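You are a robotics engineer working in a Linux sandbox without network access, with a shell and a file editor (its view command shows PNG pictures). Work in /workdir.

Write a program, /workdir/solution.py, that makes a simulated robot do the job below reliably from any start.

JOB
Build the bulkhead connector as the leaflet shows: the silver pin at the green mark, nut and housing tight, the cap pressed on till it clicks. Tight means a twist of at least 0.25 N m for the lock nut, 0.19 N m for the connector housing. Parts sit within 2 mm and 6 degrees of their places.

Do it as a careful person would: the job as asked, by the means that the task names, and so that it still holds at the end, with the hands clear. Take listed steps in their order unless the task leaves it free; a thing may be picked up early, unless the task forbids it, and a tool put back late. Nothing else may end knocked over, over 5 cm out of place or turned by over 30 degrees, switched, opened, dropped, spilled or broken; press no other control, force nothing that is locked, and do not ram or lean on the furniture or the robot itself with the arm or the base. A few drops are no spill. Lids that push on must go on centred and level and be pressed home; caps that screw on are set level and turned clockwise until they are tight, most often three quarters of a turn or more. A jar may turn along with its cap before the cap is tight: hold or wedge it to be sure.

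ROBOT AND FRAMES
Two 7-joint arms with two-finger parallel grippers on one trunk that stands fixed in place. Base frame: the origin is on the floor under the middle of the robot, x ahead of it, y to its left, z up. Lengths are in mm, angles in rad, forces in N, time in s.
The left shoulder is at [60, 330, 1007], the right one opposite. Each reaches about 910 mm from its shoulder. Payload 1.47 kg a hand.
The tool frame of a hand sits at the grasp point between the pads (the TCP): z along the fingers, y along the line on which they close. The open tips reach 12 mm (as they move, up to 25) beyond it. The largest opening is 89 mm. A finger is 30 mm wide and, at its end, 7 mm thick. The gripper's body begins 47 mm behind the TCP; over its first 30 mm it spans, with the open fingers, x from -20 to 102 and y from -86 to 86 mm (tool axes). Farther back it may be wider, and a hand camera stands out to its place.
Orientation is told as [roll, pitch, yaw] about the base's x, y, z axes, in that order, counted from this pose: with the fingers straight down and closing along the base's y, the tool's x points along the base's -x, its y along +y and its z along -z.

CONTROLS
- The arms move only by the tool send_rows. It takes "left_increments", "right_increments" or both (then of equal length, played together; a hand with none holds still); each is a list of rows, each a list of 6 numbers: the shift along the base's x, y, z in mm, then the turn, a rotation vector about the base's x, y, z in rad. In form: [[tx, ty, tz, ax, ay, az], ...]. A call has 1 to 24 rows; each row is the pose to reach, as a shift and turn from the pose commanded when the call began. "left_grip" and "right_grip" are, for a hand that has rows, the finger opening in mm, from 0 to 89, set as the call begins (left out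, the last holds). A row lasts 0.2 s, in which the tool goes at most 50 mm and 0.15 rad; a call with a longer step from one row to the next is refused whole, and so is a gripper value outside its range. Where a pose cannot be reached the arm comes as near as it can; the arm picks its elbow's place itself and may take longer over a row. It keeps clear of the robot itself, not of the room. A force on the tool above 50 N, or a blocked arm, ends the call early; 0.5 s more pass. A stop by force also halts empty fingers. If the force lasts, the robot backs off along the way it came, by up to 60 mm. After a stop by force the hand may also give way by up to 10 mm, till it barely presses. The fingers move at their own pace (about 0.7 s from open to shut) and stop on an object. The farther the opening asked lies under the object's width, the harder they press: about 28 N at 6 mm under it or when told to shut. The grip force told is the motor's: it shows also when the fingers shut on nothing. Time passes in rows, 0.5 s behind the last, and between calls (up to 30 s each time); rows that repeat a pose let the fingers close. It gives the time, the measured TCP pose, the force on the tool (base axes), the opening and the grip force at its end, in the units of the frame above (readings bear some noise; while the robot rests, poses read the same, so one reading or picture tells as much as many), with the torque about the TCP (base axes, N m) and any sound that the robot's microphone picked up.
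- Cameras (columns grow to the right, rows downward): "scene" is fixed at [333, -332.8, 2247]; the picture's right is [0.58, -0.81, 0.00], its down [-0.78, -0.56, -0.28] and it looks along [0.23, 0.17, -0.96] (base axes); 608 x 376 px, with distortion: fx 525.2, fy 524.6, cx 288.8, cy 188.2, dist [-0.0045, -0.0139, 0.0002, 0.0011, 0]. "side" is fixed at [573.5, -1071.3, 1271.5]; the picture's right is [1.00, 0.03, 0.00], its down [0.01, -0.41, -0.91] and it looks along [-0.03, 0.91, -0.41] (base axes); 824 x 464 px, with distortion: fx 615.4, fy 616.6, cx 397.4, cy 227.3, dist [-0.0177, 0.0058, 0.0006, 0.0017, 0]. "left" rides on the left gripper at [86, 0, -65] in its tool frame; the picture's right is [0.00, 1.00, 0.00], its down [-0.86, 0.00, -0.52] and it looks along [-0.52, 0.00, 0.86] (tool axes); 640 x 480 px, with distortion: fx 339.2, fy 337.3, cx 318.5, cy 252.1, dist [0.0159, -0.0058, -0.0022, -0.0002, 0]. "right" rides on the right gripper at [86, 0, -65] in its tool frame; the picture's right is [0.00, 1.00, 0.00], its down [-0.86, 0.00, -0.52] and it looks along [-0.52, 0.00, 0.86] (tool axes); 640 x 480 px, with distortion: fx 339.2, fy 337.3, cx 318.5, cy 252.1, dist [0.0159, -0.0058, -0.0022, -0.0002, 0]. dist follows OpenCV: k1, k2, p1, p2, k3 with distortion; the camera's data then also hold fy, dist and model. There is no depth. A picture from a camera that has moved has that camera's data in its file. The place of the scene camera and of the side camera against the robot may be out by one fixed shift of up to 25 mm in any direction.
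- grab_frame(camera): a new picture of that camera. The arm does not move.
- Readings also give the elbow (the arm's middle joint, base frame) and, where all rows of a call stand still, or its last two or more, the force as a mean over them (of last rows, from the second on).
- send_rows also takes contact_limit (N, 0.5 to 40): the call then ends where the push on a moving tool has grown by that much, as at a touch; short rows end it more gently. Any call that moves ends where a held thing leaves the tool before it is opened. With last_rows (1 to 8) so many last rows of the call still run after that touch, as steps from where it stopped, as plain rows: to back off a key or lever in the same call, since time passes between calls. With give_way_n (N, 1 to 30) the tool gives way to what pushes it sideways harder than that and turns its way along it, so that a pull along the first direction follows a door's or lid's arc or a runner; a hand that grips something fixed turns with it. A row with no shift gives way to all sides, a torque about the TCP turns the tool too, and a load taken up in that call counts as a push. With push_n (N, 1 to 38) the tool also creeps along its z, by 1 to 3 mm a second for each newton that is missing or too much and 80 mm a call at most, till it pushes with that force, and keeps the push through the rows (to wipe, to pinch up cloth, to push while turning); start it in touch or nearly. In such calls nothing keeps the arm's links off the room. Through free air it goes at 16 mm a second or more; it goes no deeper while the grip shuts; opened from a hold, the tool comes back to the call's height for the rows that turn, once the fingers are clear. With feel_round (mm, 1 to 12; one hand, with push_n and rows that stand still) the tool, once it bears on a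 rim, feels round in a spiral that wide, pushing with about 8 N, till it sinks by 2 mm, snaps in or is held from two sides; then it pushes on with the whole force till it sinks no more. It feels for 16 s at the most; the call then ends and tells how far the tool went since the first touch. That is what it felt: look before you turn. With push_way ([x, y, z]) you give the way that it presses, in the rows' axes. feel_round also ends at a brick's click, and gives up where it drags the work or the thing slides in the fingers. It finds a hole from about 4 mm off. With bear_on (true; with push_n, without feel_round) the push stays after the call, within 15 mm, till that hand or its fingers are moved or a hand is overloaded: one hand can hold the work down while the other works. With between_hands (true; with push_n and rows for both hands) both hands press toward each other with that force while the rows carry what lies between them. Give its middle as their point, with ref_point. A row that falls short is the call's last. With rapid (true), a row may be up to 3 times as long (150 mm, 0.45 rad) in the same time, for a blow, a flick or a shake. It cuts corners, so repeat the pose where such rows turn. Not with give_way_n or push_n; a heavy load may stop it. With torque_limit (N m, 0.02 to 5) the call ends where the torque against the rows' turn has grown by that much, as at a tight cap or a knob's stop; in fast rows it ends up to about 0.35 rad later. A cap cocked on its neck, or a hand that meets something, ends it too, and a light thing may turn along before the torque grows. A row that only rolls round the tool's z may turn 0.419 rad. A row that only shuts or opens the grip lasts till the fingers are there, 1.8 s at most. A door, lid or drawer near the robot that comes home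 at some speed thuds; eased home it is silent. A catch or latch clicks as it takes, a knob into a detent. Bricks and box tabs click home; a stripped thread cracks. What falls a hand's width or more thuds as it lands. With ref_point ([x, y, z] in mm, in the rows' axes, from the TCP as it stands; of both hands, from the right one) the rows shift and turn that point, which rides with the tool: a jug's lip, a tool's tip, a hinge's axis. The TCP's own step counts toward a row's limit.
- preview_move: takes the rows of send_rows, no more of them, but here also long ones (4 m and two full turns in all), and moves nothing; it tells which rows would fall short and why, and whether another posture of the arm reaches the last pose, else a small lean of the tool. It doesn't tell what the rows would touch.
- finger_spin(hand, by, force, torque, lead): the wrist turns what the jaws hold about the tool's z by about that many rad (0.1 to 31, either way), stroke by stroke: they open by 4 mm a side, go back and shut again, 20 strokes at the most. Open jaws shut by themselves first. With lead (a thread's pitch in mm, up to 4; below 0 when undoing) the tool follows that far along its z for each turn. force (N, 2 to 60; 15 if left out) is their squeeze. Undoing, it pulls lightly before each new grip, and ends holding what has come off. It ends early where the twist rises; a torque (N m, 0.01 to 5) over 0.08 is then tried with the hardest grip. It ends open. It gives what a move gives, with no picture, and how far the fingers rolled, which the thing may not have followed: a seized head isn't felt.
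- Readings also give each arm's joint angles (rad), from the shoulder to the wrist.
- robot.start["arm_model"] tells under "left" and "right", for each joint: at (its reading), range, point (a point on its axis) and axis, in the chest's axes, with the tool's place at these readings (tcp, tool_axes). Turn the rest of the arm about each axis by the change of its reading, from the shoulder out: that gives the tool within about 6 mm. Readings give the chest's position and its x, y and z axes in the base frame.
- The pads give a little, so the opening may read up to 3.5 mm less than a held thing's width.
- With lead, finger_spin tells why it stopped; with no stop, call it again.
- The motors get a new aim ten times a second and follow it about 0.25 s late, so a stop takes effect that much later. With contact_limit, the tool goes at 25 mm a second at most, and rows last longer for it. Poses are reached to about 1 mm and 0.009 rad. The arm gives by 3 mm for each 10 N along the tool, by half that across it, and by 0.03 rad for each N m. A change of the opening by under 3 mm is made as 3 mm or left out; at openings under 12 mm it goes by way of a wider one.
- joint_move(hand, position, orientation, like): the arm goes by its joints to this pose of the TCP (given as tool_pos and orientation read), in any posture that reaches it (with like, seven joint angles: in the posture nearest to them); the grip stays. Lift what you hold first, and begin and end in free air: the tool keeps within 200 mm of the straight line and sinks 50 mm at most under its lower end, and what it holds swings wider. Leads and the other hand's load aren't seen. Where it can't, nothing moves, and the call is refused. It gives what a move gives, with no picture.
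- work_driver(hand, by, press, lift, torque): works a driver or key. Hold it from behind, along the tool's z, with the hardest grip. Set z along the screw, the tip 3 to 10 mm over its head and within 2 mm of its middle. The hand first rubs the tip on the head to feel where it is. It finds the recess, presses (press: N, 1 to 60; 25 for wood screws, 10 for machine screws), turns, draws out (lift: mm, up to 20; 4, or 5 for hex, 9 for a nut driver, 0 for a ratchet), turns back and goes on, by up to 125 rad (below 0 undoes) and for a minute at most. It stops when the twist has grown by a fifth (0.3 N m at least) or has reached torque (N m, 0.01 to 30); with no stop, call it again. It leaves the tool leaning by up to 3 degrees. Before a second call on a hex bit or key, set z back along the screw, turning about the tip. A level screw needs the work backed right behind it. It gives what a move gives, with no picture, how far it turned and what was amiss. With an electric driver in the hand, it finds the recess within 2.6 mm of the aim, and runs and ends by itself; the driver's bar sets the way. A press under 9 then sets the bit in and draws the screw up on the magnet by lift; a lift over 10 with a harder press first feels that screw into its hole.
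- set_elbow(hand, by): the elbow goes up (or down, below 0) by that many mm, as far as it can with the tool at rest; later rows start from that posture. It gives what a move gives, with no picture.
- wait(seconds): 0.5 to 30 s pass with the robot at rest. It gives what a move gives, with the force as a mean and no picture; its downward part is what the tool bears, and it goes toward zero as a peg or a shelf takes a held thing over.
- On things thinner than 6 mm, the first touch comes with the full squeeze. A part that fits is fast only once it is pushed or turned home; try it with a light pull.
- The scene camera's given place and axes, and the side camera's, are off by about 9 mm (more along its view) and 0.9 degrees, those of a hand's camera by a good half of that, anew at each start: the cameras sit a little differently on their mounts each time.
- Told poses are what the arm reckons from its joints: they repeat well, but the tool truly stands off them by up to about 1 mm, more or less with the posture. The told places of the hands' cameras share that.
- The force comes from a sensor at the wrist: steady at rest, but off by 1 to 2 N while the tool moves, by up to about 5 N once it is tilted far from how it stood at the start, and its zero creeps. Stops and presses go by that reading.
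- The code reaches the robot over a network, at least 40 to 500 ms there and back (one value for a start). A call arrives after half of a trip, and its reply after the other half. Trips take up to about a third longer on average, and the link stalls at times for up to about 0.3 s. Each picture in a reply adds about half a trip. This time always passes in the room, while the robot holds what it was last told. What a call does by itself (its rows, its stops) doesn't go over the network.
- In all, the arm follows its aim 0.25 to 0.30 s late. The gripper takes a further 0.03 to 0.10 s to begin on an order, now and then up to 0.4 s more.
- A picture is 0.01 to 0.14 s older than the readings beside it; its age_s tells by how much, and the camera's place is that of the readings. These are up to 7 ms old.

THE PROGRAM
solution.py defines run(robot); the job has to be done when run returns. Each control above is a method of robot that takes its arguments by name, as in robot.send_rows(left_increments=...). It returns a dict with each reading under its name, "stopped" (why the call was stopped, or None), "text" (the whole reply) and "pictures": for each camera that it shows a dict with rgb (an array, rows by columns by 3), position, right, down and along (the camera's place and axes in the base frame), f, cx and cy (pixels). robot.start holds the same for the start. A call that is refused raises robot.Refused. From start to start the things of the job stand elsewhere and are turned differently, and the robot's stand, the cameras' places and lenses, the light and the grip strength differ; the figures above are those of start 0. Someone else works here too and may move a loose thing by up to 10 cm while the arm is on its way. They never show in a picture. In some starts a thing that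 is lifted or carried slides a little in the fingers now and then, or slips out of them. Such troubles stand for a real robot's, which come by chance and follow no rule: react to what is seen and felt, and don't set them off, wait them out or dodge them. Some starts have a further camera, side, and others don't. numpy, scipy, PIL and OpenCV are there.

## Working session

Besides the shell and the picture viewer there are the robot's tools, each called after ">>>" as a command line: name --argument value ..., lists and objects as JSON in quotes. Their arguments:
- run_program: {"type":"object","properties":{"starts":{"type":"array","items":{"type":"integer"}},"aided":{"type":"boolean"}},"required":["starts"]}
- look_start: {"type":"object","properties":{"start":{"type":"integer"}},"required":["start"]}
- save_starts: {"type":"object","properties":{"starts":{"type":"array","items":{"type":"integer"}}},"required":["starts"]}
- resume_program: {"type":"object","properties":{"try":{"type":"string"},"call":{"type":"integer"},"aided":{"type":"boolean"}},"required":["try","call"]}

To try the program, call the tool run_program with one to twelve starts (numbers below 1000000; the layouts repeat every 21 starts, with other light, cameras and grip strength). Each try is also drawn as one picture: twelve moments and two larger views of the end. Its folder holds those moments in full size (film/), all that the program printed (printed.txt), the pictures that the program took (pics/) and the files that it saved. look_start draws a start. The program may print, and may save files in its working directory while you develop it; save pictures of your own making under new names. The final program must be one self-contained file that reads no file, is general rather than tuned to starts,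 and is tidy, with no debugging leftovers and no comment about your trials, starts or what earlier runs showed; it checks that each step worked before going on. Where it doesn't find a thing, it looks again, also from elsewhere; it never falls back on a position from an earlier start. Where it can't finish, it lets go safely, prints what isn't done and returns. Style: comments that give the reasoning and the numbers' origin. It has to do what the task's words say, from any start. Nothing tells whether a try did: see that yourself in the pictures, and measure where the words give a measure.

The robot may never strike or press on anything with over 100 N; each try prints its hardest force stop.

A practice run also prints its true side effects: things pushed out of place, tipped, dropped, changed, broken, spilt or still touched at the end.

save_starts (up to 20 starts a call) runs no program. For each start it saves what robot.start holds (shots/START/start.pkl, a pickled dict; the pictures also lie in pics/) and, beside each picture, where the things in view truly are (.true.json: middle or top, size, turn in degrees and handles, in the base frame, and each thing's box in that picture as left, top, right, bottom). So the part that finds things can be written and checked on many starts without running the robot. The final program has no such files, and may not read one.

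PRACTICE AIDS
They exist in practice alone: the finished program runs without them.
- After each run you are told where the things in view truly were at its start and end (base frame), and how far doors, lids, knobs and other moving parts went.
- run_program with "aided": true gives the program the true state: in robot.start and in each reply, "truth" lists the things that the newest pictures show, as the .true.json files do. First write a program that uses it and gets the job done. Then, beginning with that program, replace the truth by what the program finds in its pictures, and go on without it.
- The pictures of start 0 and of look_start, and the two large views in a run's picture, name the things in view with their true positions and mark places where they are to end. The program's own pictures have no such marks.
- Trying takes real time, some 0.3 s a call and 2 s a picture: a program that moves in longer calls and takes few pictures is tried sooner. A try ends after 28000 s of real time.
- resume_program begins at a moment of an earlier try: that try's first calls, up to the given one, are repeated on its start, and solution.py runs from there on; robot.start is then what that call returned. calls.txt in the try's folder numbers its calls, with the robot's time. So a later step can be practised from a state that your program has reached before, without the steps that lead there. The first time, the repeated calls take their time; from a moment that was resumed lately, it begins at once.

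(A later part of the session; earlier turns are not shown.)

```bash
cd /workdir && ls && wc -l src/* dev/* && cat dev/build.sh && cat src/a_base.py src/b_view.py src/c_fit.py
```

```text
__pycache__
dev
old
pics
runs
shots
solution.py
src
start0
   139 src/a_base.py
    81 src/b_view.py
   141 src/c_fit.py
    96 src/d_things.py
   104 src/e_find.py
   120 src/f_arm.py
   126 src/g_plan.py
   204 src/h_bench.py
   314 src/i_job.py
    16 src/j_run.py
     8 dev/build.sh
    20 dev/cal0.pkl
    68 dev/collect1.py
    27 dev/ex1.py
    12 dev/ex10.py
    18 dev/ex11.py
    16 dev/ex12.py
    13 dev/ex13.py
    24 dev/ex14.py
    18 dev/ex15.py
    47 dev/ex2.py
    33 dev/ex3.py
    17 dev/ex4.py
    16 dev/ex5.py
     6 dev/ex6.py
    10 dev/ex7.py
    13 dev/ex8.py
     6 dev/ex9.py
    92 dev/lib0.py
    19 dev/mont.py
     1 dev/mount_r0.npy
    11 dev/moves.py
    46 dev/off.py
    13 dev/pk.py
     4 dev/sub.py
    10 dev/t1.py
    43 dev/t2.py
    12 dev/t3.py
    20 dev/truth.py
    76 dev/vis0.py
    14 dev/vm.py
    95 dev/z_debug.py
  2169 total
#!/bin/bash
# build.sh [final|STOP_AT]
cd /workdir
cat src/[a-y]_*.py > solution.py
if [ "$1" != final ]; then
  if [ -n "$1" ]; then sed "s/^_STOP_AT = None/_STOP_AT = '$1'/" dev/z_debug.py >> solution.py; else cat dev/z_debug.py >> solution.py; fi
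fi
python -m py_compile solution.py && wc -l solution.py
import copy
import functools
import itertools
from dataclasses import dataclass, field, replace

import cv2
import numpy as np
from scipy import ndimage
from scipy.optimize import least_squares
from scipy.spatial.transform import Rotation

# ---------------------------------------------------------------------------------------------
# Geometry helpers. Lengths are in mm; headings, leans and yaws are in degrees.
# ---------------------------------------------------------------------------------------------

UP = np.array([0.0, 0.0, 1.0])


def rot(vector):
    return Rotation.from_rotvec(vector).as_matrix()


def rotvec(matrix):
    return Rotation.from_matrix(matrix).as_rotvec()


def spin(angle):
    """The turn by so many degrees about the vertical."""
    cos, sin = np.cos(np.radians(angle)), np.sin(np.radians(angle))
    return np.array([[cos, -sin, 0], [sin, cos, 0], [0, 0, 1]])


def level(heading):
    """The horizontal unit vector that points to this heading."""
    return spin(heading)[:, 0]


def heading_of(vector):
    return np.degrees(np.arctan2(vector[1], vector[0]))


def wrap(angle, period=360.0):
    return (angle + period / 2) % period - period / 2


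def unit(vectors):
    return vectors / (np.linalg.norm(vectors, axis=-1, keepdims=True) + 1e-12)


def span(low, high, step):
    """Evenly spaced values from low to high, both included, at most a step apart."""
    return np.linspace(low, high, int(np.ceil((high - low) / step - 1e-9)) + 1)


def lattice(xs, ys, zs):
    return np.array(list(itertools.product(xs, ys, zs)), float)


@dataclass
class Pose:
    """A place and the axes (columns) of a thing; a @ b is b given in a's frame."""
    at: np.ndarray
    axes: np.ndarray = field(default_factory=lambda: np.eye(3))

    def __matmul__(self, other):
        return Pose(self.apply(other.at), self.axes @ other.axes)

    def apply(self, points):
        return np.asarray(points, float) @ self.axes.T + self.at

    def inverse(self):
        return Pose(-self.at @ self.axes, self.axes.T)

    def shifted(self, by):
        return Pose(self.at + by, self.axes)

    def toward(self, other, share):
        """Part of the way to another pose; the yaw never passes 180, where the wrist has its stop."""
        mine, theirs = spin(-self.yaw) @ self.axes, spin(-other.yaw) @ other.axes
        axes = spin(self.yaw + share * (other.yaw - self.yaw)) @ rot(share * rotvec(theirs @ mine.T)) @ mine
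        return Pose(self.at + share * (other.at - self.at), axes)

    def distance_to(self, other):
        return np.linalg.norm(other.at - self.at)

    def angle_to(self, other):
        return np.degrees(np.linalg.norm(rotvec(other.axes @ self.axes.T)))

    @property
    def yaw(self):
        return heading_of(self.axes[:, 0])

    @property
    def tilt(self):
        return np.degrees(np.arccos(np.clip(self.axes[2, 2], -1, 1)))


# ---------------------------------------------------------------------------------------------
# The hand
# ---------------------------------------------------------------------------------------------

WIDE_OPEN = 89.0
PAD = 15.0  # half the width of a finger
# The hand camera in the tool frame (right, down, along), as the robot's description gives it.
CAMERA = Pose(np.array([86.0, 0.0, -65.0]), rot([0, -0.543, 0]) @ spin(90))
# A finger's thickness and half width at some distances behind its tip, read off the hand
# camera's pictures; the last row is the knuckle, which makes the stated 86 mm when wide open.
FINGER = np.array([[0, 7, 15], [14, 7, 15], [15, 13, 15], [36, 15, 16], [60, 41, 20]], float)


def hand_axes(heading, lean):
    """Tool axes with the camera toward the heading and the fingers leaning that way."""
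    cos, sin = np.cos(np.radians(lean)), np.sin(np.radians(lean))
    return spin(heading) @ np.array([[cos, 0, sin], [0, -1, 0], [sin, 0, -cos]])


def tip_reach(opening):
    """How far the tips stand out beyond the TCP: they swing on 55 mm links from 12 to 25 mm."""
    return np.sqrt(55.0 ** 2 - (opening / 2 - 8.94) ** 2) - 30.04


def finger_points(opening, side, step=6.0):
    """Points on the edges and the outer face of one finger, in the tool frame."""
    points = []
    for back in span(0, FINGER[-1, 0], step):
        thick, half = (np.interp(back, FINGER[:, 0], FINGER[:, k]) for k in (1, 2))
        points.append(lattice(span(-half, half, step), side * (opening / 2 + span(0, thick, 8)),
                              [tip_reach(opening) - back]))
    return np.vstack(points)


@functools.lru_cache(maxsize=None)
def hand_points(opening):
    """Points on fingers, knuckles, camera and wrist, in the tool frame."""
    knuckle = max(opening / 2 + 41, 60)
    wrist = [48 * level(a) - z * UP for a in range(0, 360, 15) for z in span(80, 260, 15)]
    return np.vstack([finger_points(opening, 1), finger_points(opening, -1),
                      lattice([-20, 0, 20], span(-knuckle, knuckle, 10), [-47, -62, -77]),
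                      lattice(span(20, 102, 10), span(-30, 30, 10), [-47, -90]), wrist])


# ---------------------------------------------------------------------------------------------
# Pictures
# ---------------------------------------------------------------------------------------------

MAT = np.array([80.0, 115.0, 160.0])  # every picture is rescaled so that the mat has this colour


class View:
    """A hand camera's picture, with the pose of the tool that took it."""

    def __init__(self, picture, arm):
        self.arm, self.tool, self.opening = arm, arm.tool, arm.opening
        self.lens = np.array([[picture["f"], 0, picture["cx"]],
                              [0, picture.get("fy", picture["f"]), picture["cy"]], [0, 0, 1]])
        self.distortion = np.array(picture.get("dist", np.zeros(5)), float)
        rgb = np.asarray(picture["rgb"], np.float32)
        red, green, blue = np.moveaxis(cv2.blur(rgb, (5, 5))[::4, ::4], 2, 0)
        bluish = (blue > 1.3 * red) & (blue > 1.1 * green) & (green > 1.1 * red) & (blue > 50)
        mat = np.median(rgb[::4, ::4][bluish], axis=0) if bluish.mean() > 0.03 else MAT
        self.rgb = rgb * (MAT / mat).astype(np.float32)
        self.size = np.array(rgb.shape[1::-1])
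        self.free = self._not_fingers()

    @property
    def camera(self):
        return self.tool @ self.arm.mount

    def _not_fingers(self):
        free = np.ones(self.rgb.shape[:2], np.uint8)
        for side in (1, -1):
            points = finger_points(self.opening, side)
            backs = tip_reach(self.opening) - points[:, 2]
            for back in range(0, 60, 6):
                self._blank(free, self.tool.apply(points[np.abs(backs - back - 3) < 4]))
        return cv2.erode(free, np.ones((3, 3), np.uint8))

    def _blank(self, free, points):
        cv2.fillConvexPoly(free, cv2.convexHull(np.round(self.project(points)).astype(np.int32)), 0)

    def without(self, *clouds):
        """The same picture, leaving out what these clouds of points hide."""
        view = copy.copy(self)
        view.free = self.free.copy()
        for points in clouds:
            self._blank(view.free, points)
        return view

    def project(self, points):
        camera = self.camera
        local = (points - camera.at) @ camera.axes
        depth = np.maximum(local[..., 2], 1.0)
        x, y = local[..., 0] / depth, local[..., 1] / depth
        k1, k2, p1, p2, k3 = self.distortion
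        r2 = np.minimum(x * x + y * y, 2.5)  # the lens model only holds inside the picture
        bulge = 1 + r2 * (k1 + r2 * (k2 + r2 * k3))
        xd = x * bulge + 2 * p1 * x * y + p2 * (r2 + 2 * x * x)
        yd = y * bulge + p1 * (r2 + 2 * y * y) + 2 * p2 * x * y
        return np.stack([xd, yd], -1) * np.diag(self.lens)[:2] + self.lens[:2, 2]

    def inside(self, pixels, margin=3):
        return np.all((pixels > margin) & (pixels < self.size - 1 - margin), axis=-1)

    def sample(self, image, pixels):
        """The image's values at these pixels, interpolated."""
        rows = np.clip(pixels, -9, 9999).reshape(-1, pixels.shape[-2], 2).astype(np.float32)
        values = cv2.remap(image, rows, None, cv2.INTER_LINEAR, borderMode=cv2.BORDER_REPLICATE)
        return values.reshape(pixels.shape[:-1] + image.shape[2:])

    def shows(self, points):
        """Which points lie in the picture and clear of the fingers."""
        pixels = self.project(points)
        return self.inside(pixels) & (self.sample(self.free, pixels) > 0)

    def colours(self, points):
        return self.sample(self.rgb, self.project(points))

    def shade(self, weights, blur):
        """The picture as one weighted sum of red, green and blue."""
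        return cv2.GaussianBlur(self.rgb @ np.array(weights, np.float32), (0, 0), blur)


# ---------------------------------------------------------------------------------------------
# Fitting known shapes to pictures
# ---------------------------------------------------------------------------------------------
# An edge is an array with one row per sample: its place, the direction across the edge (from
# the side where the shape's shade is high to the side where it is low) and the direction along it.

def circle(radius, height, inward=False, centre=(0, 0)):
    count = max(12, int(2.5 * radius))
    out = np.array([level(a) for a in np.arange(count) * 360 / count])
    return np.hstack([np.r_[centre, height] + radius * out, -out if inward else out, np.cross(UP, out)])


def line(start, end, across, step=2.5):
    start, end = np.array(start, float), np.array(end, float)
    return np.array([np.r_[start + share * (end - start), across, unit(end - start)]
                     for share in span(0, 1, step / np.linalg.norm(end - start))])


def rectangle(half_x, half_y, height, inward=False, corner=6.0):
    """Four sides without their rounded corners."""
    sides = []
    for heading, out, half in zip((0, 90, 180, 270), [half_x, half_y] * 2, [half_y, half_x] * 2):
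        middle, reach = out * level(heading) + height * UP, (half - corner) * level(heading + 90)
        sides.append(line(middle - reach, middle + reach, level(heading + 180 * inward)))
    return np.vstack(sides)


@dataclass
class Shape:
    """How a thing looks, in its own frame."""
    shade: tuple  # weights of red, green and blue that make it stand out
    contrast: float  # the usual fall of that shade across its edges
    marks: list = ()  # edges on its upper faces
    tubes: list = ()  # (inner radius, outer radius, low, high): these give its silhouette
    flat: float = np.inf  # a key flat cuts it off this far toward -y

    def edges(self, eye):
        """The edges that can be seen from this place."""
        found = [edge[~self._hidden(edge, eye, False)] for edge in self.marks]
        for inner, outer, low, high in self.tubes:
            rims = [circle(outer, z) for z in (low, high)]
            rims += [circle(inner, z, inward=True) for z in (low, high) if inner]
            if np.hypot(*eye[:2]) > outer:
                turn = np.degrees(np.arccos(outer / np.hypot(*eye[:2])))
                rims += [line(outer * out + low * UP, outer * out + high * UP, out)
                         for out in (level(heading_of(eye) + turn), level(heading_of(eye) - turn))]
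            found += [edge[~self._hidden(edge, eye, True)] for edge in rims]
        found = np.vstack(found)
        return found[found[:, 1] > -self.flat]

    def _hidden(self, edge, eye, backed):
        """Where the thing itself lies in front of the edge's outer side or, if backed, behind it."""
        points = edge[:, :3] + 0.2 * edge[:, 3:6] + (0 if backed else 1.1) * UP  # marks may be sunk
        hidden = np.zeros(len(points), bool)
        for inner, outer, low, high in self.tubes:
            share = (span(low, high, 0.5)[:, None] - points[:, 2]) / (eye[2] - points[:, 2] + 1e-9)
            radii = np.linalg.norm(points[:, :2] + share[..., None] * (eye - points)[:, :2], axis=-1)
            hidden |= np.any((radii > inner) & (radii < outer) & (backed | (share > 0)), axis=0)
        return hidden


def seen_edges(view, shape, pose):
    edges = shape.edges(pose.inverse().apply(view.camera.at))
    return edges[view.shows(pose.apply(edges[:, :3]))] if len(edges) else edges


def best_pose(view, shape, poses, width=1.2):
    """Of poses near the first, the one at which the shade falls across most of the edges."""
    edges = seen_edges(view, shape, poses[0])
    if len(edges) < 10:
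        return poses[0]
    image = view.shade(shape.shade, 1.0)
    ats, axes = np.array([p.at for p in poses]), np.array([p.axes for p in poses])
    high, low = (view.sample(image, view.project(
        ats[:, None] + (edges[:, :3] + side * width * edges[:, 3:6]) @ axes.transpose(0, 2, 1)))
        for side in (-1, 1))
    return poses[np.argmax(np.tanh((high - low) / shape.contrast).mean(axis=1))]


class Trace:
    """Where a shape's edges really run in one picture, sought within reach pixels of a pose."""

    def __init__(self, view, shape, pose, reach):
        edges = seen_edges(view, shape, pose)
        self.view, self.expected = view, len(edges)
        if not len(edges):
            self.points, self.pixels, self.normals = np.zeros((0, 3)), np.zeros((0, 2)), np.zeros((0, 2))
            return
        pixels, across, along = (view.project(pose.apply(edges[:, :3] + nudge))
                                 for nudge in (0, 0.1 * edges[:, 3:6], 0.1 * edges[:, 6:]))
        normals = unit(along - pixels)[:, ::-1] * [1, -1]
        normals *= np.sign(np.sum(normals * (across - pixels), axis=1, keepdims=True))
        steps = span(-reach - 2, reach + 2, 0.25)
        profile = view.sample(view.shade(shape.shade, 0.7), pixels[:, None] + steps[:, None] * normals[:, None])
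        fall, steps = profile[:, :-8] - profile[:, 8:], steps[4:-4]
        peak = np.argmax(fall, axis=1)
        height = fall.max(axis=1)
        weight = np.maximum(fall - 0.6 * height[:, None], 0) * (np.abs(steps - steps[peak, None]) < 1.6)
        offset = weight @ steps / (weight.sum(axis=1) + 1e-9)
        good = (height > 0.25 * shape.contrast) & (np.abs(steps[peak]) <= reach)
        self.points, self.normals = edges[good, :3], normals[good]
        self.pixels = (pixels + offset[:, None] * normals)[good]

    def misses(self, pose):
        """How many pixels each traced point lies off the shape's edge at this pose."""
        return np.sum((self.view.project(pose.apply(self.points)) - self.pixels) * self.normals, axis=1)

    def support(self, pose):
        """The share of the expected edge points that the picture bears out."""
        return np.sum(np.abs(self.misses(pose)) < 1.0) / max(self.expected, 20)


def adjust(misses, slack, start):
    """The values, each held near zero by its slack, that make the misses (pixels) least."""
    slack = np.array(slack, float)

    def residuals(scaled):
        # Stray edges must not pull: a miss counts less and less beyond half a pixel.
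        off = misses(scaled * slack) / 0.5
        return np.r_[np.sign(off) * np.sqrt(np.log1p(off ** 2)), scaled]

    return least_squares(residuals, start / slack, x_scale="jac", max_nfev=25).x * slack


def nudged(pose, change, frame=np.eye(3), pivot=np.zeros(3)):
    """The pose shifted (mm) and turned (degrees) about a point of its own, along a frame's axes."""
    axes = rot(frame @ np.radians(change[3:])) @ pose.axes
    return Pose(pose.apply(pivot) + frame @ change[:3] - axes @ pivot, axes)


def fit(views, shape, pose, slack, frame=np.eye(3), pivot=np.zeros(3), reaches=(4, 2, 1.5)):
    """The pose refined on the pictures' edges, and its support."""
    start, change = pose, np.zeros(6)
    for reach in reaches:
        traces = [Trace(view, shape, pose, reach) for view in views]
        change = adjust(lambda values: np.concatenate(
            [trace.misses(nudged(start, values, frame, pivot)) for trace in traces]), slack, change)
        pose = nudged(start, change, frame, pivot)
    return pose, np.mean([trace.support(pose) for trace in traces])
```

```bash
cd /workdir && cat src/d_things.py src/e_find.py
```

```text
# ---------------------------------------------------------------------------------------------
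# The things of the job. Sizes and colours were measured in close pictures, heights by touch.
# A thing's frame has its origin in the middle of its underside.
# ---------------------------------------------------------------------------------------------

BENCH = 740.0
BENCH_X, BENCH_Y = (480, 1020), (-660, 620)  # the part of the bench that is searched
PITCH_CIRCLE = 12.4  # radius on which the six pins stand
KEY = -90.0  # heading of the green mark in the fixture's frame when the two key flats meet
THREAD = 2.0  # pitch of the barrel's thread

# The fixture's frame has x pointing away from the barrel's key flat, which faces the robot.
PLATE = Shape((0, 0, 1), 80, [rectangle(44, 44, 23.6), rectangle(32.35, 32.35, 23.6, inward=True)])
FLANGE = Shape((0, 1, 0), 50, [circle(2.0, 24, True, corner[:2])
                               for corner in lattice([-25.8, 25.8], [-25.8, 25.8], [0])])
SLOTS = lattice([-20, 20], [-36, 0, 36], [4])  # where the pins' feet stand in the rack
RACK = Shape((1, 0, -0.3), 50, [rectangle(38, 54, 29)] + [circle(3.7, 29, True, slot[:2]) for slot in SLOTS])


def six_holes(radius, height):
    return [circle(radius, height, True, PITCH_CIRCLE * level(a)[:2]) for a in range(0, 360, 60)]


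@dataclass(eq=False)
class Part:
    """A loose part. Heights are those of its underside above the bench."""
    name: str
    shape: Shape
    paint: tuple  # colour of its top face
    face: float  # a radius at which the top face shows that colour all round
    bite: float  # how far above its underside the fingers' lowest corner grips it
    mouth: float  # height at which it meets what it goes onto or into
    rest: float  # height at which it then comes to rest
    start: float = 0.0  # height at which it lies ready
    period: float = 0.0  # it fits again when turned by this much; 0 if the turn does not matter
    floor: float = 0.0  # the fingers must stay above this height while they set it in
    pinch: float = 0.0  # thickness of its wall or shaft, if it is held by that
    squeeze: float = 7.0  # how far under its width the fingers are told to shut; 6 gives full force
    waists: tuple = ()  # where along its axis it can be gripped if it has fallen over

    @property
    def radius(self):
        return max(tube[1] for tube in self.shape.tubes)

    @property
    def height(self):
        return max(tube[3] for tube in self.shape.tubes)

    @property
    def width(self):
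        return self.pinch or 2 * self.radius

    def cloud(self):
        """Points all over its outside."""
        return np.vstack([circle(outer, z)[::3, :3] for _, outer, low, high in self.shape.tubes
                          for z in span(low, high, 15)])

    def middle(self, pose):
        return pose.apply(self.height / 2 * UP)


def pin_shape(length):
    """The flat end of a pin and the cone on its collar mirror the ceiling light."""
    return Shape((0.5, 0.5, 0), 90, [circle(1.7, length)],
                 [(0, 2.75, 0, 47), (0, 4.3, 47, 49), (0, 2.75, 49, length - 1)])


GASKET = Part("gasket", Shape((-0.5, -0.5, 0), 60, [], [(25, 29.1, 0, 4)]),
              (32, 34, 38), 27, bite=0.3, mouth=45, rest=24, start=14, floor=45.5, pinch=4)
NUT = Part("lock nut", Shape((1, 0, -0.3), 35, [circle(25.3, 9, True)], [(0, 28.6, 0, 9)]),
           (108, 121, 138), 27, bite=1.5, mouth=45, rest=36)
LOWER = Part("lower insert", Shape((0, 1, 0), 80, six_holes(3.0, 30), [(0, 21.1, 0, 31)], flat=18.5),
             (218, 233, 236), 4, bite=18, mouth=45, rest=24, period=360, floor=46, waists=(16, 23))
EARTH = Part("silver pin", pin_shape(86), (150, 160, 180), 0, bite=55, mouth=55, rest=7, floor=95, pinch=5.5,
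             waists=(72, 24))
GOLD = [replace(EARTH, name="gold pin", shape=pin_shape(83), paint=(115, 92, 38)) for _ in range(5)]
SEAL = Part("seal disc", Shape((1, 0, -0.6), 100, six_holes(4.5, 9), [(0, 20.75, 0, 9)]),
            (205, 112, 45), 4, bite=1.5, mouth=93, rest=55, period=60, squeeze=4)
UPPER = Part("upper insert", Shape((-0.5, -0.5, 1), 60, six_holes(3.25, 14),
                                   [(0, 20.8, 0, 10), (0, 17.3, 10, 14)]),
             (47, 93, 212), 4, bite=1.5, mouth=93, rest=64, period=60)
HOUSING = Part("housing", Shape((0.5, 0.5, -0.7), 40, [circle(23.85, 60), circle(21.7, 60, True)],
                                [(0, 27.9, 0, 36), (0, 23.7, 36, 60)]),
               (92, 105, 76), 22.7, bite=15, mouth=93, rest=44, waists=(20, 30))
RING = Part("coding ring", Shape((1, -1, 0), 90, [circle(24.15, 10, True)], [(0, 27.6, 0, 10)]),
            (150, 49, 55), 25.8, bite=1.5, mouth=98, rest=74)
CAP = Part("cap", Shape((0.5, 0.5, -1), 120, [], [(0, 27.55, 0, 15)]),
           (210, 210, 62), 15, bite=2.5, mouth=98, rest=89)
PINS = (EARTH, *GOLD)
LOOSE = (GASKET, NUT, LOWER, SEAL, UPPER, HOUSING, RING, CAP)
GREEN_MARK = (45, 170, 90)
WHITE_PLATE = (195, 203, 215)
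GREY_RACK = (165, 175, 182)


# ---------------------------------------------------------------------------------------------
# Finding things in a picture
# ---------------------------------------------------------------------------------------------

def likeness(colours, paint):
    """From 0 to 1: how near colours come to a paint, in hue strictly and in brightness loosely."""
    paint, total = np.array(paint, float), colours.sum(axis=-1, keepdims=True) + 1.0
    hue = paint / paint.sum()
    allowed = 0.045 + 0.3 * np.linalg.norm(hue - 1 / 3)  # strong colours vary more
    off_hue = np.linalg.norm(colours / total - hue, axis=-1) / allowed
    off_light = np.log(total[..., 0] / paint.sum()) / (11 * allowed)
    return np.exp(-off_hue ** 2 - off_light ** 4)


def painted(view, points, paint):
    """The mean likeness to a paint of those points that the picture shows."""
    shown = points[view.shows(points)]
    return likeness(view.colours(shown), paint).mean() if len(shown) else 0.0


def likely_places(view, height, paint, on, off, count=4, cell=2.0):
    """Places where the picture, laid onto a level plane, has the paint at the points on and not at off."""
    xs, ys = span(*BENCH_X, cell), span(*BENCH_Y, cell)
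    grid = np.stack(np.meshgrid(xs, ys, [height], indexing="ij"), -1)[:, :, 0]
    shown, colours = view.shows(grid), view.colours(grid)
    reach = int(np.abs(off[:, :2]).max() / cell) + 2
    kernel = np.zeros((2 * reach + 1,) * 2, np.float32)
    for points, weight in ((on, 1.0), (off, -1.0)):
        np.add.at(kernel, tuple(np.round(points[:, :2] / cell).astype(int).T + reach), weight / len(points))
    score = cv2.filter2D((likeness(colours, paint) * shown).astype(np.float32), -1, kernel)
    # Things lie on the mat, unlike their pictures on the leaflet.
    mat = (likeness(colours, MAT) * shown).astype(np.float32)
    window = (2 * reach + 25,) * 2
    score *= cv2.blur(mat, window) > 0.2 * cv2.blur(shown.astype(np.float32), window)
    peaks = (score == ndimage.maximum_filter(score, 25)) & (score > 0.08)
    return grid[peaks][np.argsort(-score[peaks])[:count]]


def around(pose, reach, step, turns=(0,)):
    """The pose itself first, then level shifts and turns of it."""
    shifts = lattice(span(-reach, reach, step), span(-reach, reach, step), [0])
    return [pose] + [Pose(pose.at + shift, axes) for axes in [spin(turn) @ pose.axes for turn in turns]
                     for shift in shifts]


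def find_block(view, shape, paint, on, off):
    """The fixture's plate or the rack: both are bolted down roughly square to the bench."""
    found = []
    for place in likely_places(view, BENCH + on[0, 2], paint, on, off):
        pose = Pose(np.r_[place[:2], BENCH])
        pose = best_pose(view, shape, around(pose, 9, 3, range(-24, 25, 4)), width=3)
        pose, support = fit([view], shape, pose, (3, 3, 8, 0.5, 0.5, 3))
        if support > 0.6 and view.shows(pose.apply(on)).all():
            found.append((support, pose))
    return max(found, key=lambda item: item[0], default=(0, None))


def find_plate(view):
    return find_block(view, PLATE, WHITE_PLATE, rectangle(38, 38, 23.6)[:, :3],
                      np.vstack([rectangle(50, 50, 23.6), rectangle(27, 27, 23.6)])[:, :3])


def find_rack(view):
    return find_block(view, RACK, GREY_RACK, rectangle(33, 49, 29)[:, :3], rectangle(46, 74, 29)[:, :3])


def with_mark(view, pose):
    """The lower insert's pose turned by whole holes so that x points to its green mark, or None."""
    poses = [Pose(pose.at, pose.axes @ spin(turn)) for turn in range(0, 360, 60)]
    green = [painted(view, p.apply(lattice([18], span(-4, 4, 1), [LOWER.height])), GREEN_MARK) for p in poses]
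    return poses[np.argmax(green)] if max(green) > 0.3 else None


def face_points(part, beyond=0.0):
    return circle(part.face + beyond, part.height)[:, :3]


def check_part(view, part, pose, reach):
    """The part's true pose if it lies within reach of this one, and how well it shows there."""
    turns = range(-30, 30, 6) if part.period else (0,)
    for step in (max(reach / 8, 1.5), 1.5):
        pose = best_pose(view, part.shape, around(pose, reach, step, turns), width=0.8 * step)
        reach = step
    if part is LOWER:
        pose = with_mark(view, pose)
        if pose is None:
            return 0.0, None
    pose, support = fit([view], part.shape, pose, (3, 3, 0.01, 0.01, 0.01, 5 if part.period else 0.01))
    face = pose.apply(face_points(part))
    if support < 0.4 or view.shows(face).mean() < 0.7 or painted(view, face, part.paint) < 0.25:
        return 0.0, None
    return support * view.shows(face).mean(), pose


def find_part(view, part, height, allowed=lambda place: True):
    """The best sighting of a part that lies at this height, anywhere in the picture."""
    beyond = part.radius + 6 - part.face
    on = face_points(part) if part.face > 10 else np.vstack([face_points(part), face_points(part, 14)])
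    found = [check_part(view, part, Pose(np.r_[place[:2], height]), 8 + 0.3 * part.height)
             for place in likely_places(view, height + part.height, part.paint, on, face_points(part, beyond))
             if allowed(place)]
    return max(found, key=lambda item: item[0], default=(0, None))
```

```bash
cd /workdir && cat src/f_arm.py src/g_plan.py
```

```text
# ---------------------------------------------------------------------------------------------
# One arm
# ---------------------------------------------------------------------------------------------

class Stuck(Exception):
    """The job cannot go on."""


class Missed(Exception):
    """This attempt at a part has failed and the hand is empty: look again and start over."""


# Lengths taken from the robot's arm model: shoulder to elbow, elbow to wrist, the wrist's
# sideways offset and from there to the TCP; the forearm's own axis is 12.75 degrees steeper.
UPPER_ARM, FOREARM, WRIST_OFFSET, HAND_LENGTH, FOREARM_BEND = 297.7, 351.2, 76.0, 246.0, 12.75
ROLL = 120.0  # the wrist rolls 150 degrees either way from pointing the camera outward
EASY_POSTURE = [0, -0.4, 0, 2.45, 0, 0.75, 0]  # elbow up, wrist in the middle of its ranges
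READ_AXES = np.diag([-1.0, 1.0, -1.0])  # the tool's axes at the orientation reading 0, 0, 0


class Arm:
    def __init__(self, robot, side):
        self.robot, self.side = robot, side
        self.sign = 1 if side == "left" else -1
        self.shoulder = np.array([60.0, 330.0 * self.sign, 1007.0])
        self.parking = Pose(np.array([480.0, 400.0 * self.sign, 1000.0]), hand_axes(0, 20))
        self.mount = CAMERA
        self.held = None  # (part, its pose in the tool frame)
        self.heard = set()
        self._note(robot.start)

    def _note(self, reply):
        self.reply = reply
        axes = Rotation.from_euler("xyz", reply[self.side + "_orientation"]).as_matrix() @ READ_AXES
        self.tool = Pose(np.array(reply[self.side + "_tool_pos"], float), axes)
        self.opening = reply[self.side + "_grip_width"]
        self.grip_force = reply[self.side + "_grip_force"]
        self.force = np.array(reply[self.side + "_ft_force"])
        self.twist = reply[self.side + "_moment"][2]  # positive while it resists a clockwise turn
        self.joints = reply[self.side + "_joint angles"]
        self.heard |= {sound for sound in ("snap", "crack") if sound in reply["text"]}

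    def outward(self, place):
        return heading_of(place - self.shoulder)

    def spare(self, tool):
        """The reach that is left at a pose in mm, or less than 0 if the pose is not to be used."""
        along = tool.axes[:, 2]
        offset = tool.at - HAND_LENGTH * along - self.shoulder
        wrist = offset - WRIST_OFFSET * unit(offset - (offset @ along) * along)
        reach = np.linalg.norm(wrist)
        if not 250 < reach < UPPER_ARM + FOREARM or tool.at[1] * self.sign < -200:
            return -1.0
        # If the hand comes in line with the forearm, the wrist flips over and loses its reach.
        bend = np.arccos((FOREARM ** 2 + reach ** 2 - UPPER_ARM ** 2) / (2 * FOREARM * reach))
        slope = np.arcsin(wrist[2] / reach) - bend - np.radians(FOREARM_BEND)
        forearm = np.cos(slope) * level(heading_of(wrist)) + np.sin(slope) * UP
        if forearm @ along > np.cos(np.radians(20)) or along[2] > forearm[2]:
            return -1.0
        if abs(wrap(tool.yaw - self.outward(tool.at))) > ROLL + 1 or abs(tool.yaw) > 165:
            return -1.0
        return UPPER_ARM + FOREARM - reach

    def outlook(self, place, distance, turn=0.0, lean=31.0):
        """A pose in reach from which the camera aims at a place, as near the turn and lean as may be."""
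        for share, change in itertools.product((1, 0.75, 0.5), sorted(range(-24, 25, 3), key=abs)):
            axes = hand_axes(self.outward(place) + share * turn, lean + change)
            tool = Pose(place - axes @ self.mount.apply(distance * UP), axes)
            if self.spare(tool) > 20:
                return tool
        return None

    def look(self):
        picture = self.robot.grab_frame(camera=self.side)["pictures"][self.side]
        return View(picture, self)

    def follow(self, poses, opening=None, **options):
        """Go through these poses, one a row. True unless a limit stopped the arm."""
        if opening is not None:
            options[self.side + "_grip"] = float(np.clip(opening, 0, WIDE_OPEN))
        start = self.tool
        for first in range(0, len(poses), 22):
            batch = poses[first:first + 22]
            options[self.side + "_increments"] = [
                np.r_[pose.at - start.at, rotvec(pose.axes @ start.axes.T)].tolist() for pose in batch]
            self._note(self.robot.send_rows(**options))
            if self.reply["stopped"]:
                return False
            start = batch[-1]
        return True

    def glide(self, *goals, opening=None):
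        """Straight moves through free air that ease in and out, so that no corner is cut."""
        poses, start = [], self.tool
        for goal in goals:
            turn = abs(goal.yaw - start.yaw) + abs(goal.tilt - start.tilt) + start.angle_to(goal)
            # The middle row is 1.6 times the mean, and must stay under 50 mm and 0.15 rad.
            rows = int(max(start.distance_to(goal) / 28, turn / 9, 1.5 * np.cbrt(start.distance_to(goal)))) + 1
            poses += [start.toward(goal, (1 - np.cos(np.pi * row / rows)) / 2) for row in range(1, rows + 1)]
            start = goal
        return self.follow(poses + [start], opening) and self.tool.distance_to(start) < 6

    def lower(self, goal, limit, step=1.5):
        """Creep straight down onto a pose. True if it got there, False if it touched something."""
        heights = span(0, max(self.tool.at[2] - goal.at[2], 0.1), step)[-2::-1]
        return self.follow([goal.shifted(height * UP) for height in heights], contact_limit=limit)

    def rise(self, height):
        return self.glide(self.tool.shifted(height * UP))

    def grip(self, opening):
        self.follow([self.tool], opening)

    def unwind(self):
        """Go to the parking place by the joints, which also takes the wrist away from its stops."""
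        orientation = Rotation.from_matrix(self.parking.axes @ READ_AXES).as_euler("xyz")
        self._note(self.robot.joint_move(hand=self.side, position=self.parking.at.tolist(),
                                         orientation=orientation.tolist(), like=EASY_POSTURE))


# ---------------------------------------------------------------------------------------------
# Keeping clear of things, and choosing how to take them
# ---------------------------------------------------------------------------------------------

@dataclass
class Block:
    """Something in the way: an upright box with rounded corners that stands on the bench."""
    pose: Pose
    half: tuple
    radius: float
    top: float

    def beside(self, points):
        local = np.abs(self.pose.inverse().apply(points)[:, :2]) - self.half
        return np.linalg.norm(np.maximum(local, 0), axis=1) - self.radius

    def distance(self, points):
        return np.hypot(np.maximum(self.beside(points), 0), np.maximum(points[:, 2] - self.top, 0)).min()


def block_of(part, pose):
    axis = pose.axes[:, 2]
    return Block(Pose(part.middle(pose), spin(heading_of(axis))), (part.height / 2 * np.hypot(*axis[:2]), 0),
                 part.radius, pose.apply(part.cloud)[:, 2].max())


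def clearance(points, blocks):
    return min((block.distance(points) for block in blocks), default=np.inf)


def lift_needed(points, blocks, margin):
    """How far these points must rise to pass over everything by the margin."""
    tops = np.full(len(points), BENCH)
    for block in blocks:
        near = block.beside(points) < margin
        tops[near] = np.maximum(tops[near], block.top)
    return np.max(tops + margin - points[:, 2])


@dataclass
class Grasp:
    """A way to hold a part, and the pose in which it is to arrive."""
    arm: Arm
    part: Part
    hold: Pose  # the tool in the part's frame
    target: Pose
    gap: float = 7.0  # between each open finger and the part

    @property
    def opening(self):
        return round(self.part.width + 2 * self.gap)

    def room(self, pose, blocks):
        """How far the open hand stays from other things. What the part lies on may be touched."""
        hand = (pose @ self.hold).apply(hand_points(self.opening))
        ground = pose.apply(self.part.cloud)[:, 2].min() + 2
        if lift_needed(hand, [block for block in blocks if block.top < ground], 0) > 3:
            return 0.0
        return clearance(hand, [block for block in blocks if block.top >= ground])


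def pinching(part, corner, heading, lean):
    """The tool's pose when the fingers, shut on a part, reach lowest at this place."""
    axes = hand_axes(heading, lean)
    return Pose(corner - axes @ [-np.copysign(PAD, lean), 0, tip_reach(part.width)], axes)


def holds(arm, part, source):
    """Ways to hold a part as it lies: how awkward each is, and the tool in the part's frame."""
    if source.tilt > 45:  # on its side: across its axis, with the fingers down to below its middle
        axis = source.axes[:, 2]
        across = unit(np.cross(UP, axis))
        side = source.inverse() @ Pose(source.at, np.column_stack([axis, across, np.cross(axis, across)]))
        depth = min(part.width / 2 - 1, 9)
        for along, heading, lean in itertools.product(part.waists, (0, 180), (-30, 0, 19, 45, 60)):
            yield (lean / 40) ** 2, side @ pinching(part, np.array([along, 0, -depth]), heading, lean)
        return
    for lean, off in itertools.product((6, 12, 19, 25, 31, 38, 45), range(-120, 121, 10)):
        heading = arm.outward(source.at) + off - source.yaw
        if part is LOWER and abs(wrap(heading, 180)) < 33:
            continue  # a pad that lands on or beside the key flat would turn it in the fingers
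        # Leaning fingers reach lowest with one corner. That goes just behind the part's axis, so
        # that the pads still cover about two thirds of the height that upright ones would.
        behind = min(0.35 * (part.height - part.bite) / np.tan(np.radians(lean)), 13)
        corner = part.bite * UP - behind * level(heading)
        if part is GASKET:  # it would fold if squeezed across, so it is pinched by its wall
            corner = corner + part.face * level(heading + 90 * arm.sign)
        yield ((lean - 19) / 11) ** 2, pinching(part, corner, heading, lean)


def strain(arm, tool):
    """What it costs to work at a pose: little with reach to spare and the wrist near its middle."""
    spare = min(arm.spare(tool), arm.spare(tool.shifted(70 * UP)))
    if spare < 10:
        return np.inf
    return (wrap(tool.yaw - arm.outward(tool.at)) / 70) ** 2 + (max(45 - spare, 0) / 15) ** 2


def choose_grasp(arms, part, source, target, period, at_source, at_target):
    """The easiest clear way to carry a part to a target that may be turned by whole periods, or None."""
    options = []
    for arm in arms:
        for cost, hold in holds(arm, part, source):
            cost += strain(arm, source @ hold)
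            heading = (target @ hold).yaw
            for aside in (0, 40, -40, 75, -75, 110, -110) if cost < np.inf else ():
                turn = arm.outward(target.at) + aside - heading
                if period:
                    turn -= wrap(turn, period)
                elif part in PINS:  # along or across the pitch circle, so that no miss ends in the next hole
                    turn += wrap(target.yaw - heading - turn, 90)
                turned = Pose(target.at, spin(turn) @ target.axes)
                options.append((cost + strain(arm, turned @ hold), Grasp(arm, part, hold, turned)))
    best, least = None, np.inf
    for cost, grasp in sorted(options, key=lambda option: option[0]):
        if cost >= least:
            break
        for gap in (4.5,) if part is GASKET else (7.0, 4.0):
            grasp = replace(grasp, gap=gap)
            room = min(grasp.room(source, at_source), grasp.room(grasp.target, at_target))
            total = cost + (max(9 - room, 0) / 3) ** 2 + (7 - gap) / 3
            if room > 1.5 and total < least:
                best, least = grasp, total
    return best
```

```bash
cd /workdir && cat src/h_bench.py
```

```text
# ---------------------------------------------------------------------------------------------
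# The bench: what stands where, and moving about above it
# ---------------------------------------------------------------------------------------------

# Places to look down on. The first four cover the bench; the rest show what fingers or tall
# things hid from there.
LOOKOUTS = [(700, 350), (700, 100), (700, -150), (700, -400),
            (620, -480), (800, -280), (600, -230), (820, -30), (580, 20), (800, 230), (600, 260), (680, 470)]
# Views of the plate for calibration: distance, turn, lean, and how far beside it the camera aims.
PLATE_VIEWS = [(230, 0, 25, 90), (215, 70, 22, 0), (225, 0, 4, 0), (215, -70, 22, 0), (230, 0, 25, -90)]


class Bench:
    def __init__(self, robot):
        self.arms = [Arm(robot, side) for side in ("left", "right")]
        self.fixture = self.shell = self.rack = self.stand = None
        self.lying = {}  # part that is not yet mounted -> its pose
        self.built = 45.0  # height of the connector so far

    def nearer_arm(self, place):
        return min(self.arms, key=lambda arm: np.linalg.norm(place - arm.shoulder))

    def blocks(self, but=None, connector=True):
        """Everything in the way, but for one part and, if so wished, the connector."""
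        if self.stand is None:  # nothing is known yet: stay above the tallest thing, a pin in the rack
            return [Block(Pose(np.zeros(3)), (2000, 2000), 0, BENCH + 90)]
        blocks = [Block(self.fixture, (44, 64), 6, BENCH + 24),
                  Block(self.rack, (35, 63), 3, BENCH + 8), Block(self.rack, (35, 51), 3, BENCH + 29),
                  Block(self.stand, (34, 48), 3, BENCH + 8), Block(self.stand, (34, 17), 3, BENCH + 14)]
        blocks += [Block(self.fixture, (0, 0), 29, BENCH + self.built)] * connector
        return blocks + [block_of(part, pose) for part, pose in self.lying.items() if part is not but]

    def safe_height(self, arm, tool, opening=0):
        """The lowest height of the TCP at which the hand and what it holds clear everything here."""
        cloud = hand_points(round(max(arm.opening, opening)))
        if arm.held:
            cloud = np.vstack([cloud, arm.held[1].apply(arm.held[0].cloud)])
        return tool.at[2] + lift_needed(tool.apply(cloud), self.blocks(), 12)

    def travel(self, arm, goal, opening=None):
        """Straight up, across no higher than need be, and straight down to the goal."""
        for other in self.arms:
            if other is not arm and other.tool.distance_to(other.parking) > 20:
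                self.park(other)
        for _ in range(3):
            way = 1 + arm.tool.distance_to(goal) + 2 * abs(goal.yaw - arm.tool.yaw)
            height = max(self.safe_height(arm, arm.tool.toward(goal, share), opening or 0)
                         for share in span(0, 1, 15 / way))
            risen = arm.tool.at[2] > height - 1 or arm.rise(height - arm.tool.at[2])
            stops = [goal.shifted((height - goal.at[2]) * UP)] if goal.at[2] < height - 1 else []
            arrived = risen and arm.glide(*stops, goal, opening=opening) and arm.joints[5] > 0.05
            self.check_hold(arm)
            if arrived:
                return
            # Short of the goal, or the wrist has flipped: start afresh from the parking place.
            arm.rise(max(self.safe_height(arm, arm.tool), BENCH + 230) - arm.tool.at[2])
            arm.unwind()
        raise Stuck(f"the {arm.side} arm does not get to {np.round(goal.at)}")

    def park(self, arm):
        height = max(self.safe_height(arm, arm.tool.toward(arm.parking, share)) for share in span(0, 1, 0.04))
        if height > arm.tool.at[2]:
            arm.rise(height - arm.tool.at[2])
        if not arm.glide(arm.parking):
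            arm.unwind()

    def check_hold(self, arm):
        """Notice a part that has left the fingers: they then shut further."""
        if arm.held:
            part = arm.held[0]
            if arm.opening < max(part.width - part.squeeze, 0) + 1 and arm.grip_force < 3 or arm.opening < 2:
                arm.held = None
                raise Missed(f"the {part.name} slipped out of the fingers")

    def look_at(self, place, distance, arm=None, turn=0.0, lean=31.0, opening=WIDE_OPEN):
        arm = arm or self.nearer_arm(place)
        tool = arm.outlook(place, distance, turn, lean)
        if tool is None:
            return None
        self.travel(arm, tool.shifted(max(self.safe_height(arm, tool, opening) - tool.at[2], 0) * UP), opening)
        return arm.look()

    def overviews(self, lookouts):
        """Pictures of the bench, each taken only when it is asked for."""
        for x, y in lookouts:
            place = np.array([x, y, BENCH])
            arm = self.nearer_arm(place)
            view = self.look_at(place, 400, arm, turn=-arm.outward(place))
            if view:
                yield view

    def survey(self):
        """Calibrate both cameras, then find the fixture, the rack with its pins and all loose parts."""
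        for arm in self.arms:
            arm.unwind()
        views = list(self.overviews(LOOKOUTS[:4]))
        self.fixture = self.shell = self.best_sighting(find_plate, views, "fixture")
        for arm in self.arms:
            self.calibrate(arm)
        self.rack = self.best_sighting(find_rack, views, "pin rack")
        for part in LOOSE:
            self.lying[part] = self.best_sighting(lambda view: self.find(view, part), views, part.name)
        self.read_rack()
        self.stand = Pose(self.lying[GASKET].at, self.fixture.axes)

    def best_sighting(self, find, views, name):
        """The best-borne-out find in the pictures; with none, more are taken and added."""
        found = max(map(find, views), key=lambda item: item[0])[1]
        more = self.overviews(LOOKOUTS[len(views):])
        while found is None:
            views.append(next(more, None))
            if views[-1] is None:
                raise Stuck(f"the {name} is nowhere to be seen")
            found = find(views[-1])[1]
        return found

    def find(self, view, part):
        def off_fixture(place):
            return np.hypot(*(place - self.fixture.at)[:2]) > 45

        return find_part(view, part, BENCH + part.start, off_fixture)

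    def calibrate(self, arm):
        """Find how the camera really sits on the hand, from several views of the white plate."""
        traces = []
        for distance, turn, lean, aside in PLATE_VIEWS:
            place = self.fixture.at + 24 * UP + aside * level(arm.outward(self.fixture.at) + 90)
            view = self.look_at(place, distance, arm, turn, lean)
            if view:
                pose = best_pose(view, PLATE, around(self.fixture, 27, 3), width=3)
                pose, support = fit([view], PLATE, pose, (5, 5, 10, 1, 1, 2))
                traces += [Trace(view, PLATE, pose, 2)] * bool(support > 0.5)
        if len(traces) < 4:
            raise Stuck(f"the {arm.side} camera does not show the fixture clearly")

        def misses(values):
            arm.mount = nudged(CAMERA, values[:6])
            plate = nudged(self.fixture, np.r_[values[6:9], 0, 0, values[9]])
            return np.concatenate([trace.misses(plate) for trace in traces])

        self.fixture = Pose(np.r_[self.fixture.at[:2], BENCH], spin(self.fixture.yaw))
        slack = np.array([10, 10, 10, 1, 1, 1, 15, 15, 1, 2])
        rough = least_squares(lambda scaled: np.r_[misses(scaled * slack), scaled], np.zeros(10)).x * slack
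        values = adjust(misses, slack, rough)
        if np.median(np.abs(misses(values))) > 0.6:
            raise Stuck(f"the {arm.side} camera cannot be calibrated")
        self.fixture = self.shell = nudged(self.fixture, np.r_[values[6:9], 0, 0, values[9]])

    def anchor(self, view, arm):
        """Measure fixture and shell anew in this picture, so that the arm's own errors drop out."""
        clouds = [self.shell.apply(np.vstack([circle(28, z)[:, :3] for z in (24, self.built)]))]
        if arm.held:
            clouds.append((view.tool @ arm.held[1]).apply(arm.held[0].cloud))
        view = view.without(*clouds)
        seat = self.fixture.inverse() @ self.shell
        fixture, support = fit([view], PLATE, self.fixture, (2, 2, 0.3, 0.01, 0.01, 0.7), reaches=(5, 2, 1.5))
        if support > 0.5:
            self.fixture = Pose(fixture.at, spin(fixture.yaw))
        # The shell has a millimetre of play in the fixture.
        shell, support = fit([view], FLANGE, self.fixture @ seat, (0.5, 0.5, 0.01, 0.01, 0.01, 0.7), reaches=(2, 1.5))
        self.shell = Pose(shell.at, spin(shell.yaw)) if support > 0.5 else self.fixture @ seat

    def read_rack(self):
        """Tell the silver pin from the gold ones."""
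        for lean in (10, 22, 0):  # seen aslant, each pin shows its length
            view = self.look_at(self.rack.at + 50 * UP, 190, lean=lean)
            if view is None:
                continue
            rack = best_pose(view, RACK, around(Pose(np.r_[self.rack.at[:2], BENCH], spin(self.rack.yaw)), 12, 2), 2)
            rack, support = fit([view], RACK, rack, (3, 3, 0.3, 0.01, 0.01, 2))
            shaft = lattice([0], [0], span(30, 75, 2))
            gold = np.array([painted(view, rack.apply(slot + shaft), GOLD[0].paint) for slot in SLOTS])
            least, second = np.sort(gold)[:2]
            if support > 0.5 and least < 0.5 * second and second > 0.2:
                self.rack, self.lying[EARTH] = rack, Pose(rack.apply(SLOTS[np.argmin(gold)]))
                others = sorted(rack.apply(np.delete(SLOTS, np.argmin(gold), 0)),
                                key=lambda place: np.linalg.norm(place - self.fixture.at))
                self.lying.update(zip(GOLD, map(Pose, others)))
                return
        raise Stuck("the silver pin cannot be told from the gold ones")

    def resight(self, part, view):
        """Where a part is in a last picture from just above, or None if it has been moved."""
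        last = self.lying[part]
        if part in PINS:  # it stands where its hole is
            rack, support = fit([view], RACK, self.rack, (2, 2, 0.3, 0.01, 0.01, 1))
            return Pose((rack @ self.rack.inverse() @ last).at, last.axes) if support > 0.4 else last
        pose = check_part(view, part, last, 8)[1]
        if pose is None or pose.distance_to(last) > 6:
            return None
        turn = wrap(pose.yaw - last.yaw, part.period or 360)
        return Pose(pose.at, spin(turn) @ last.axes) if abs(turn) < 10 else None

    def seek(self, part, last):
        """Find a part that is no longer where it was, first nearby and then all over the bench."""
        self.lying.pop(part, None)
        for view in self.overviews([np.clip(last[:2], (600, -520), (820, 480))] + LOOKOUTS):
            pose = self.find(view, part)[1]
            if pose:
                self.lying[part] = pose
                return
        raise Stuck(f"the {part.name} is lost")
```

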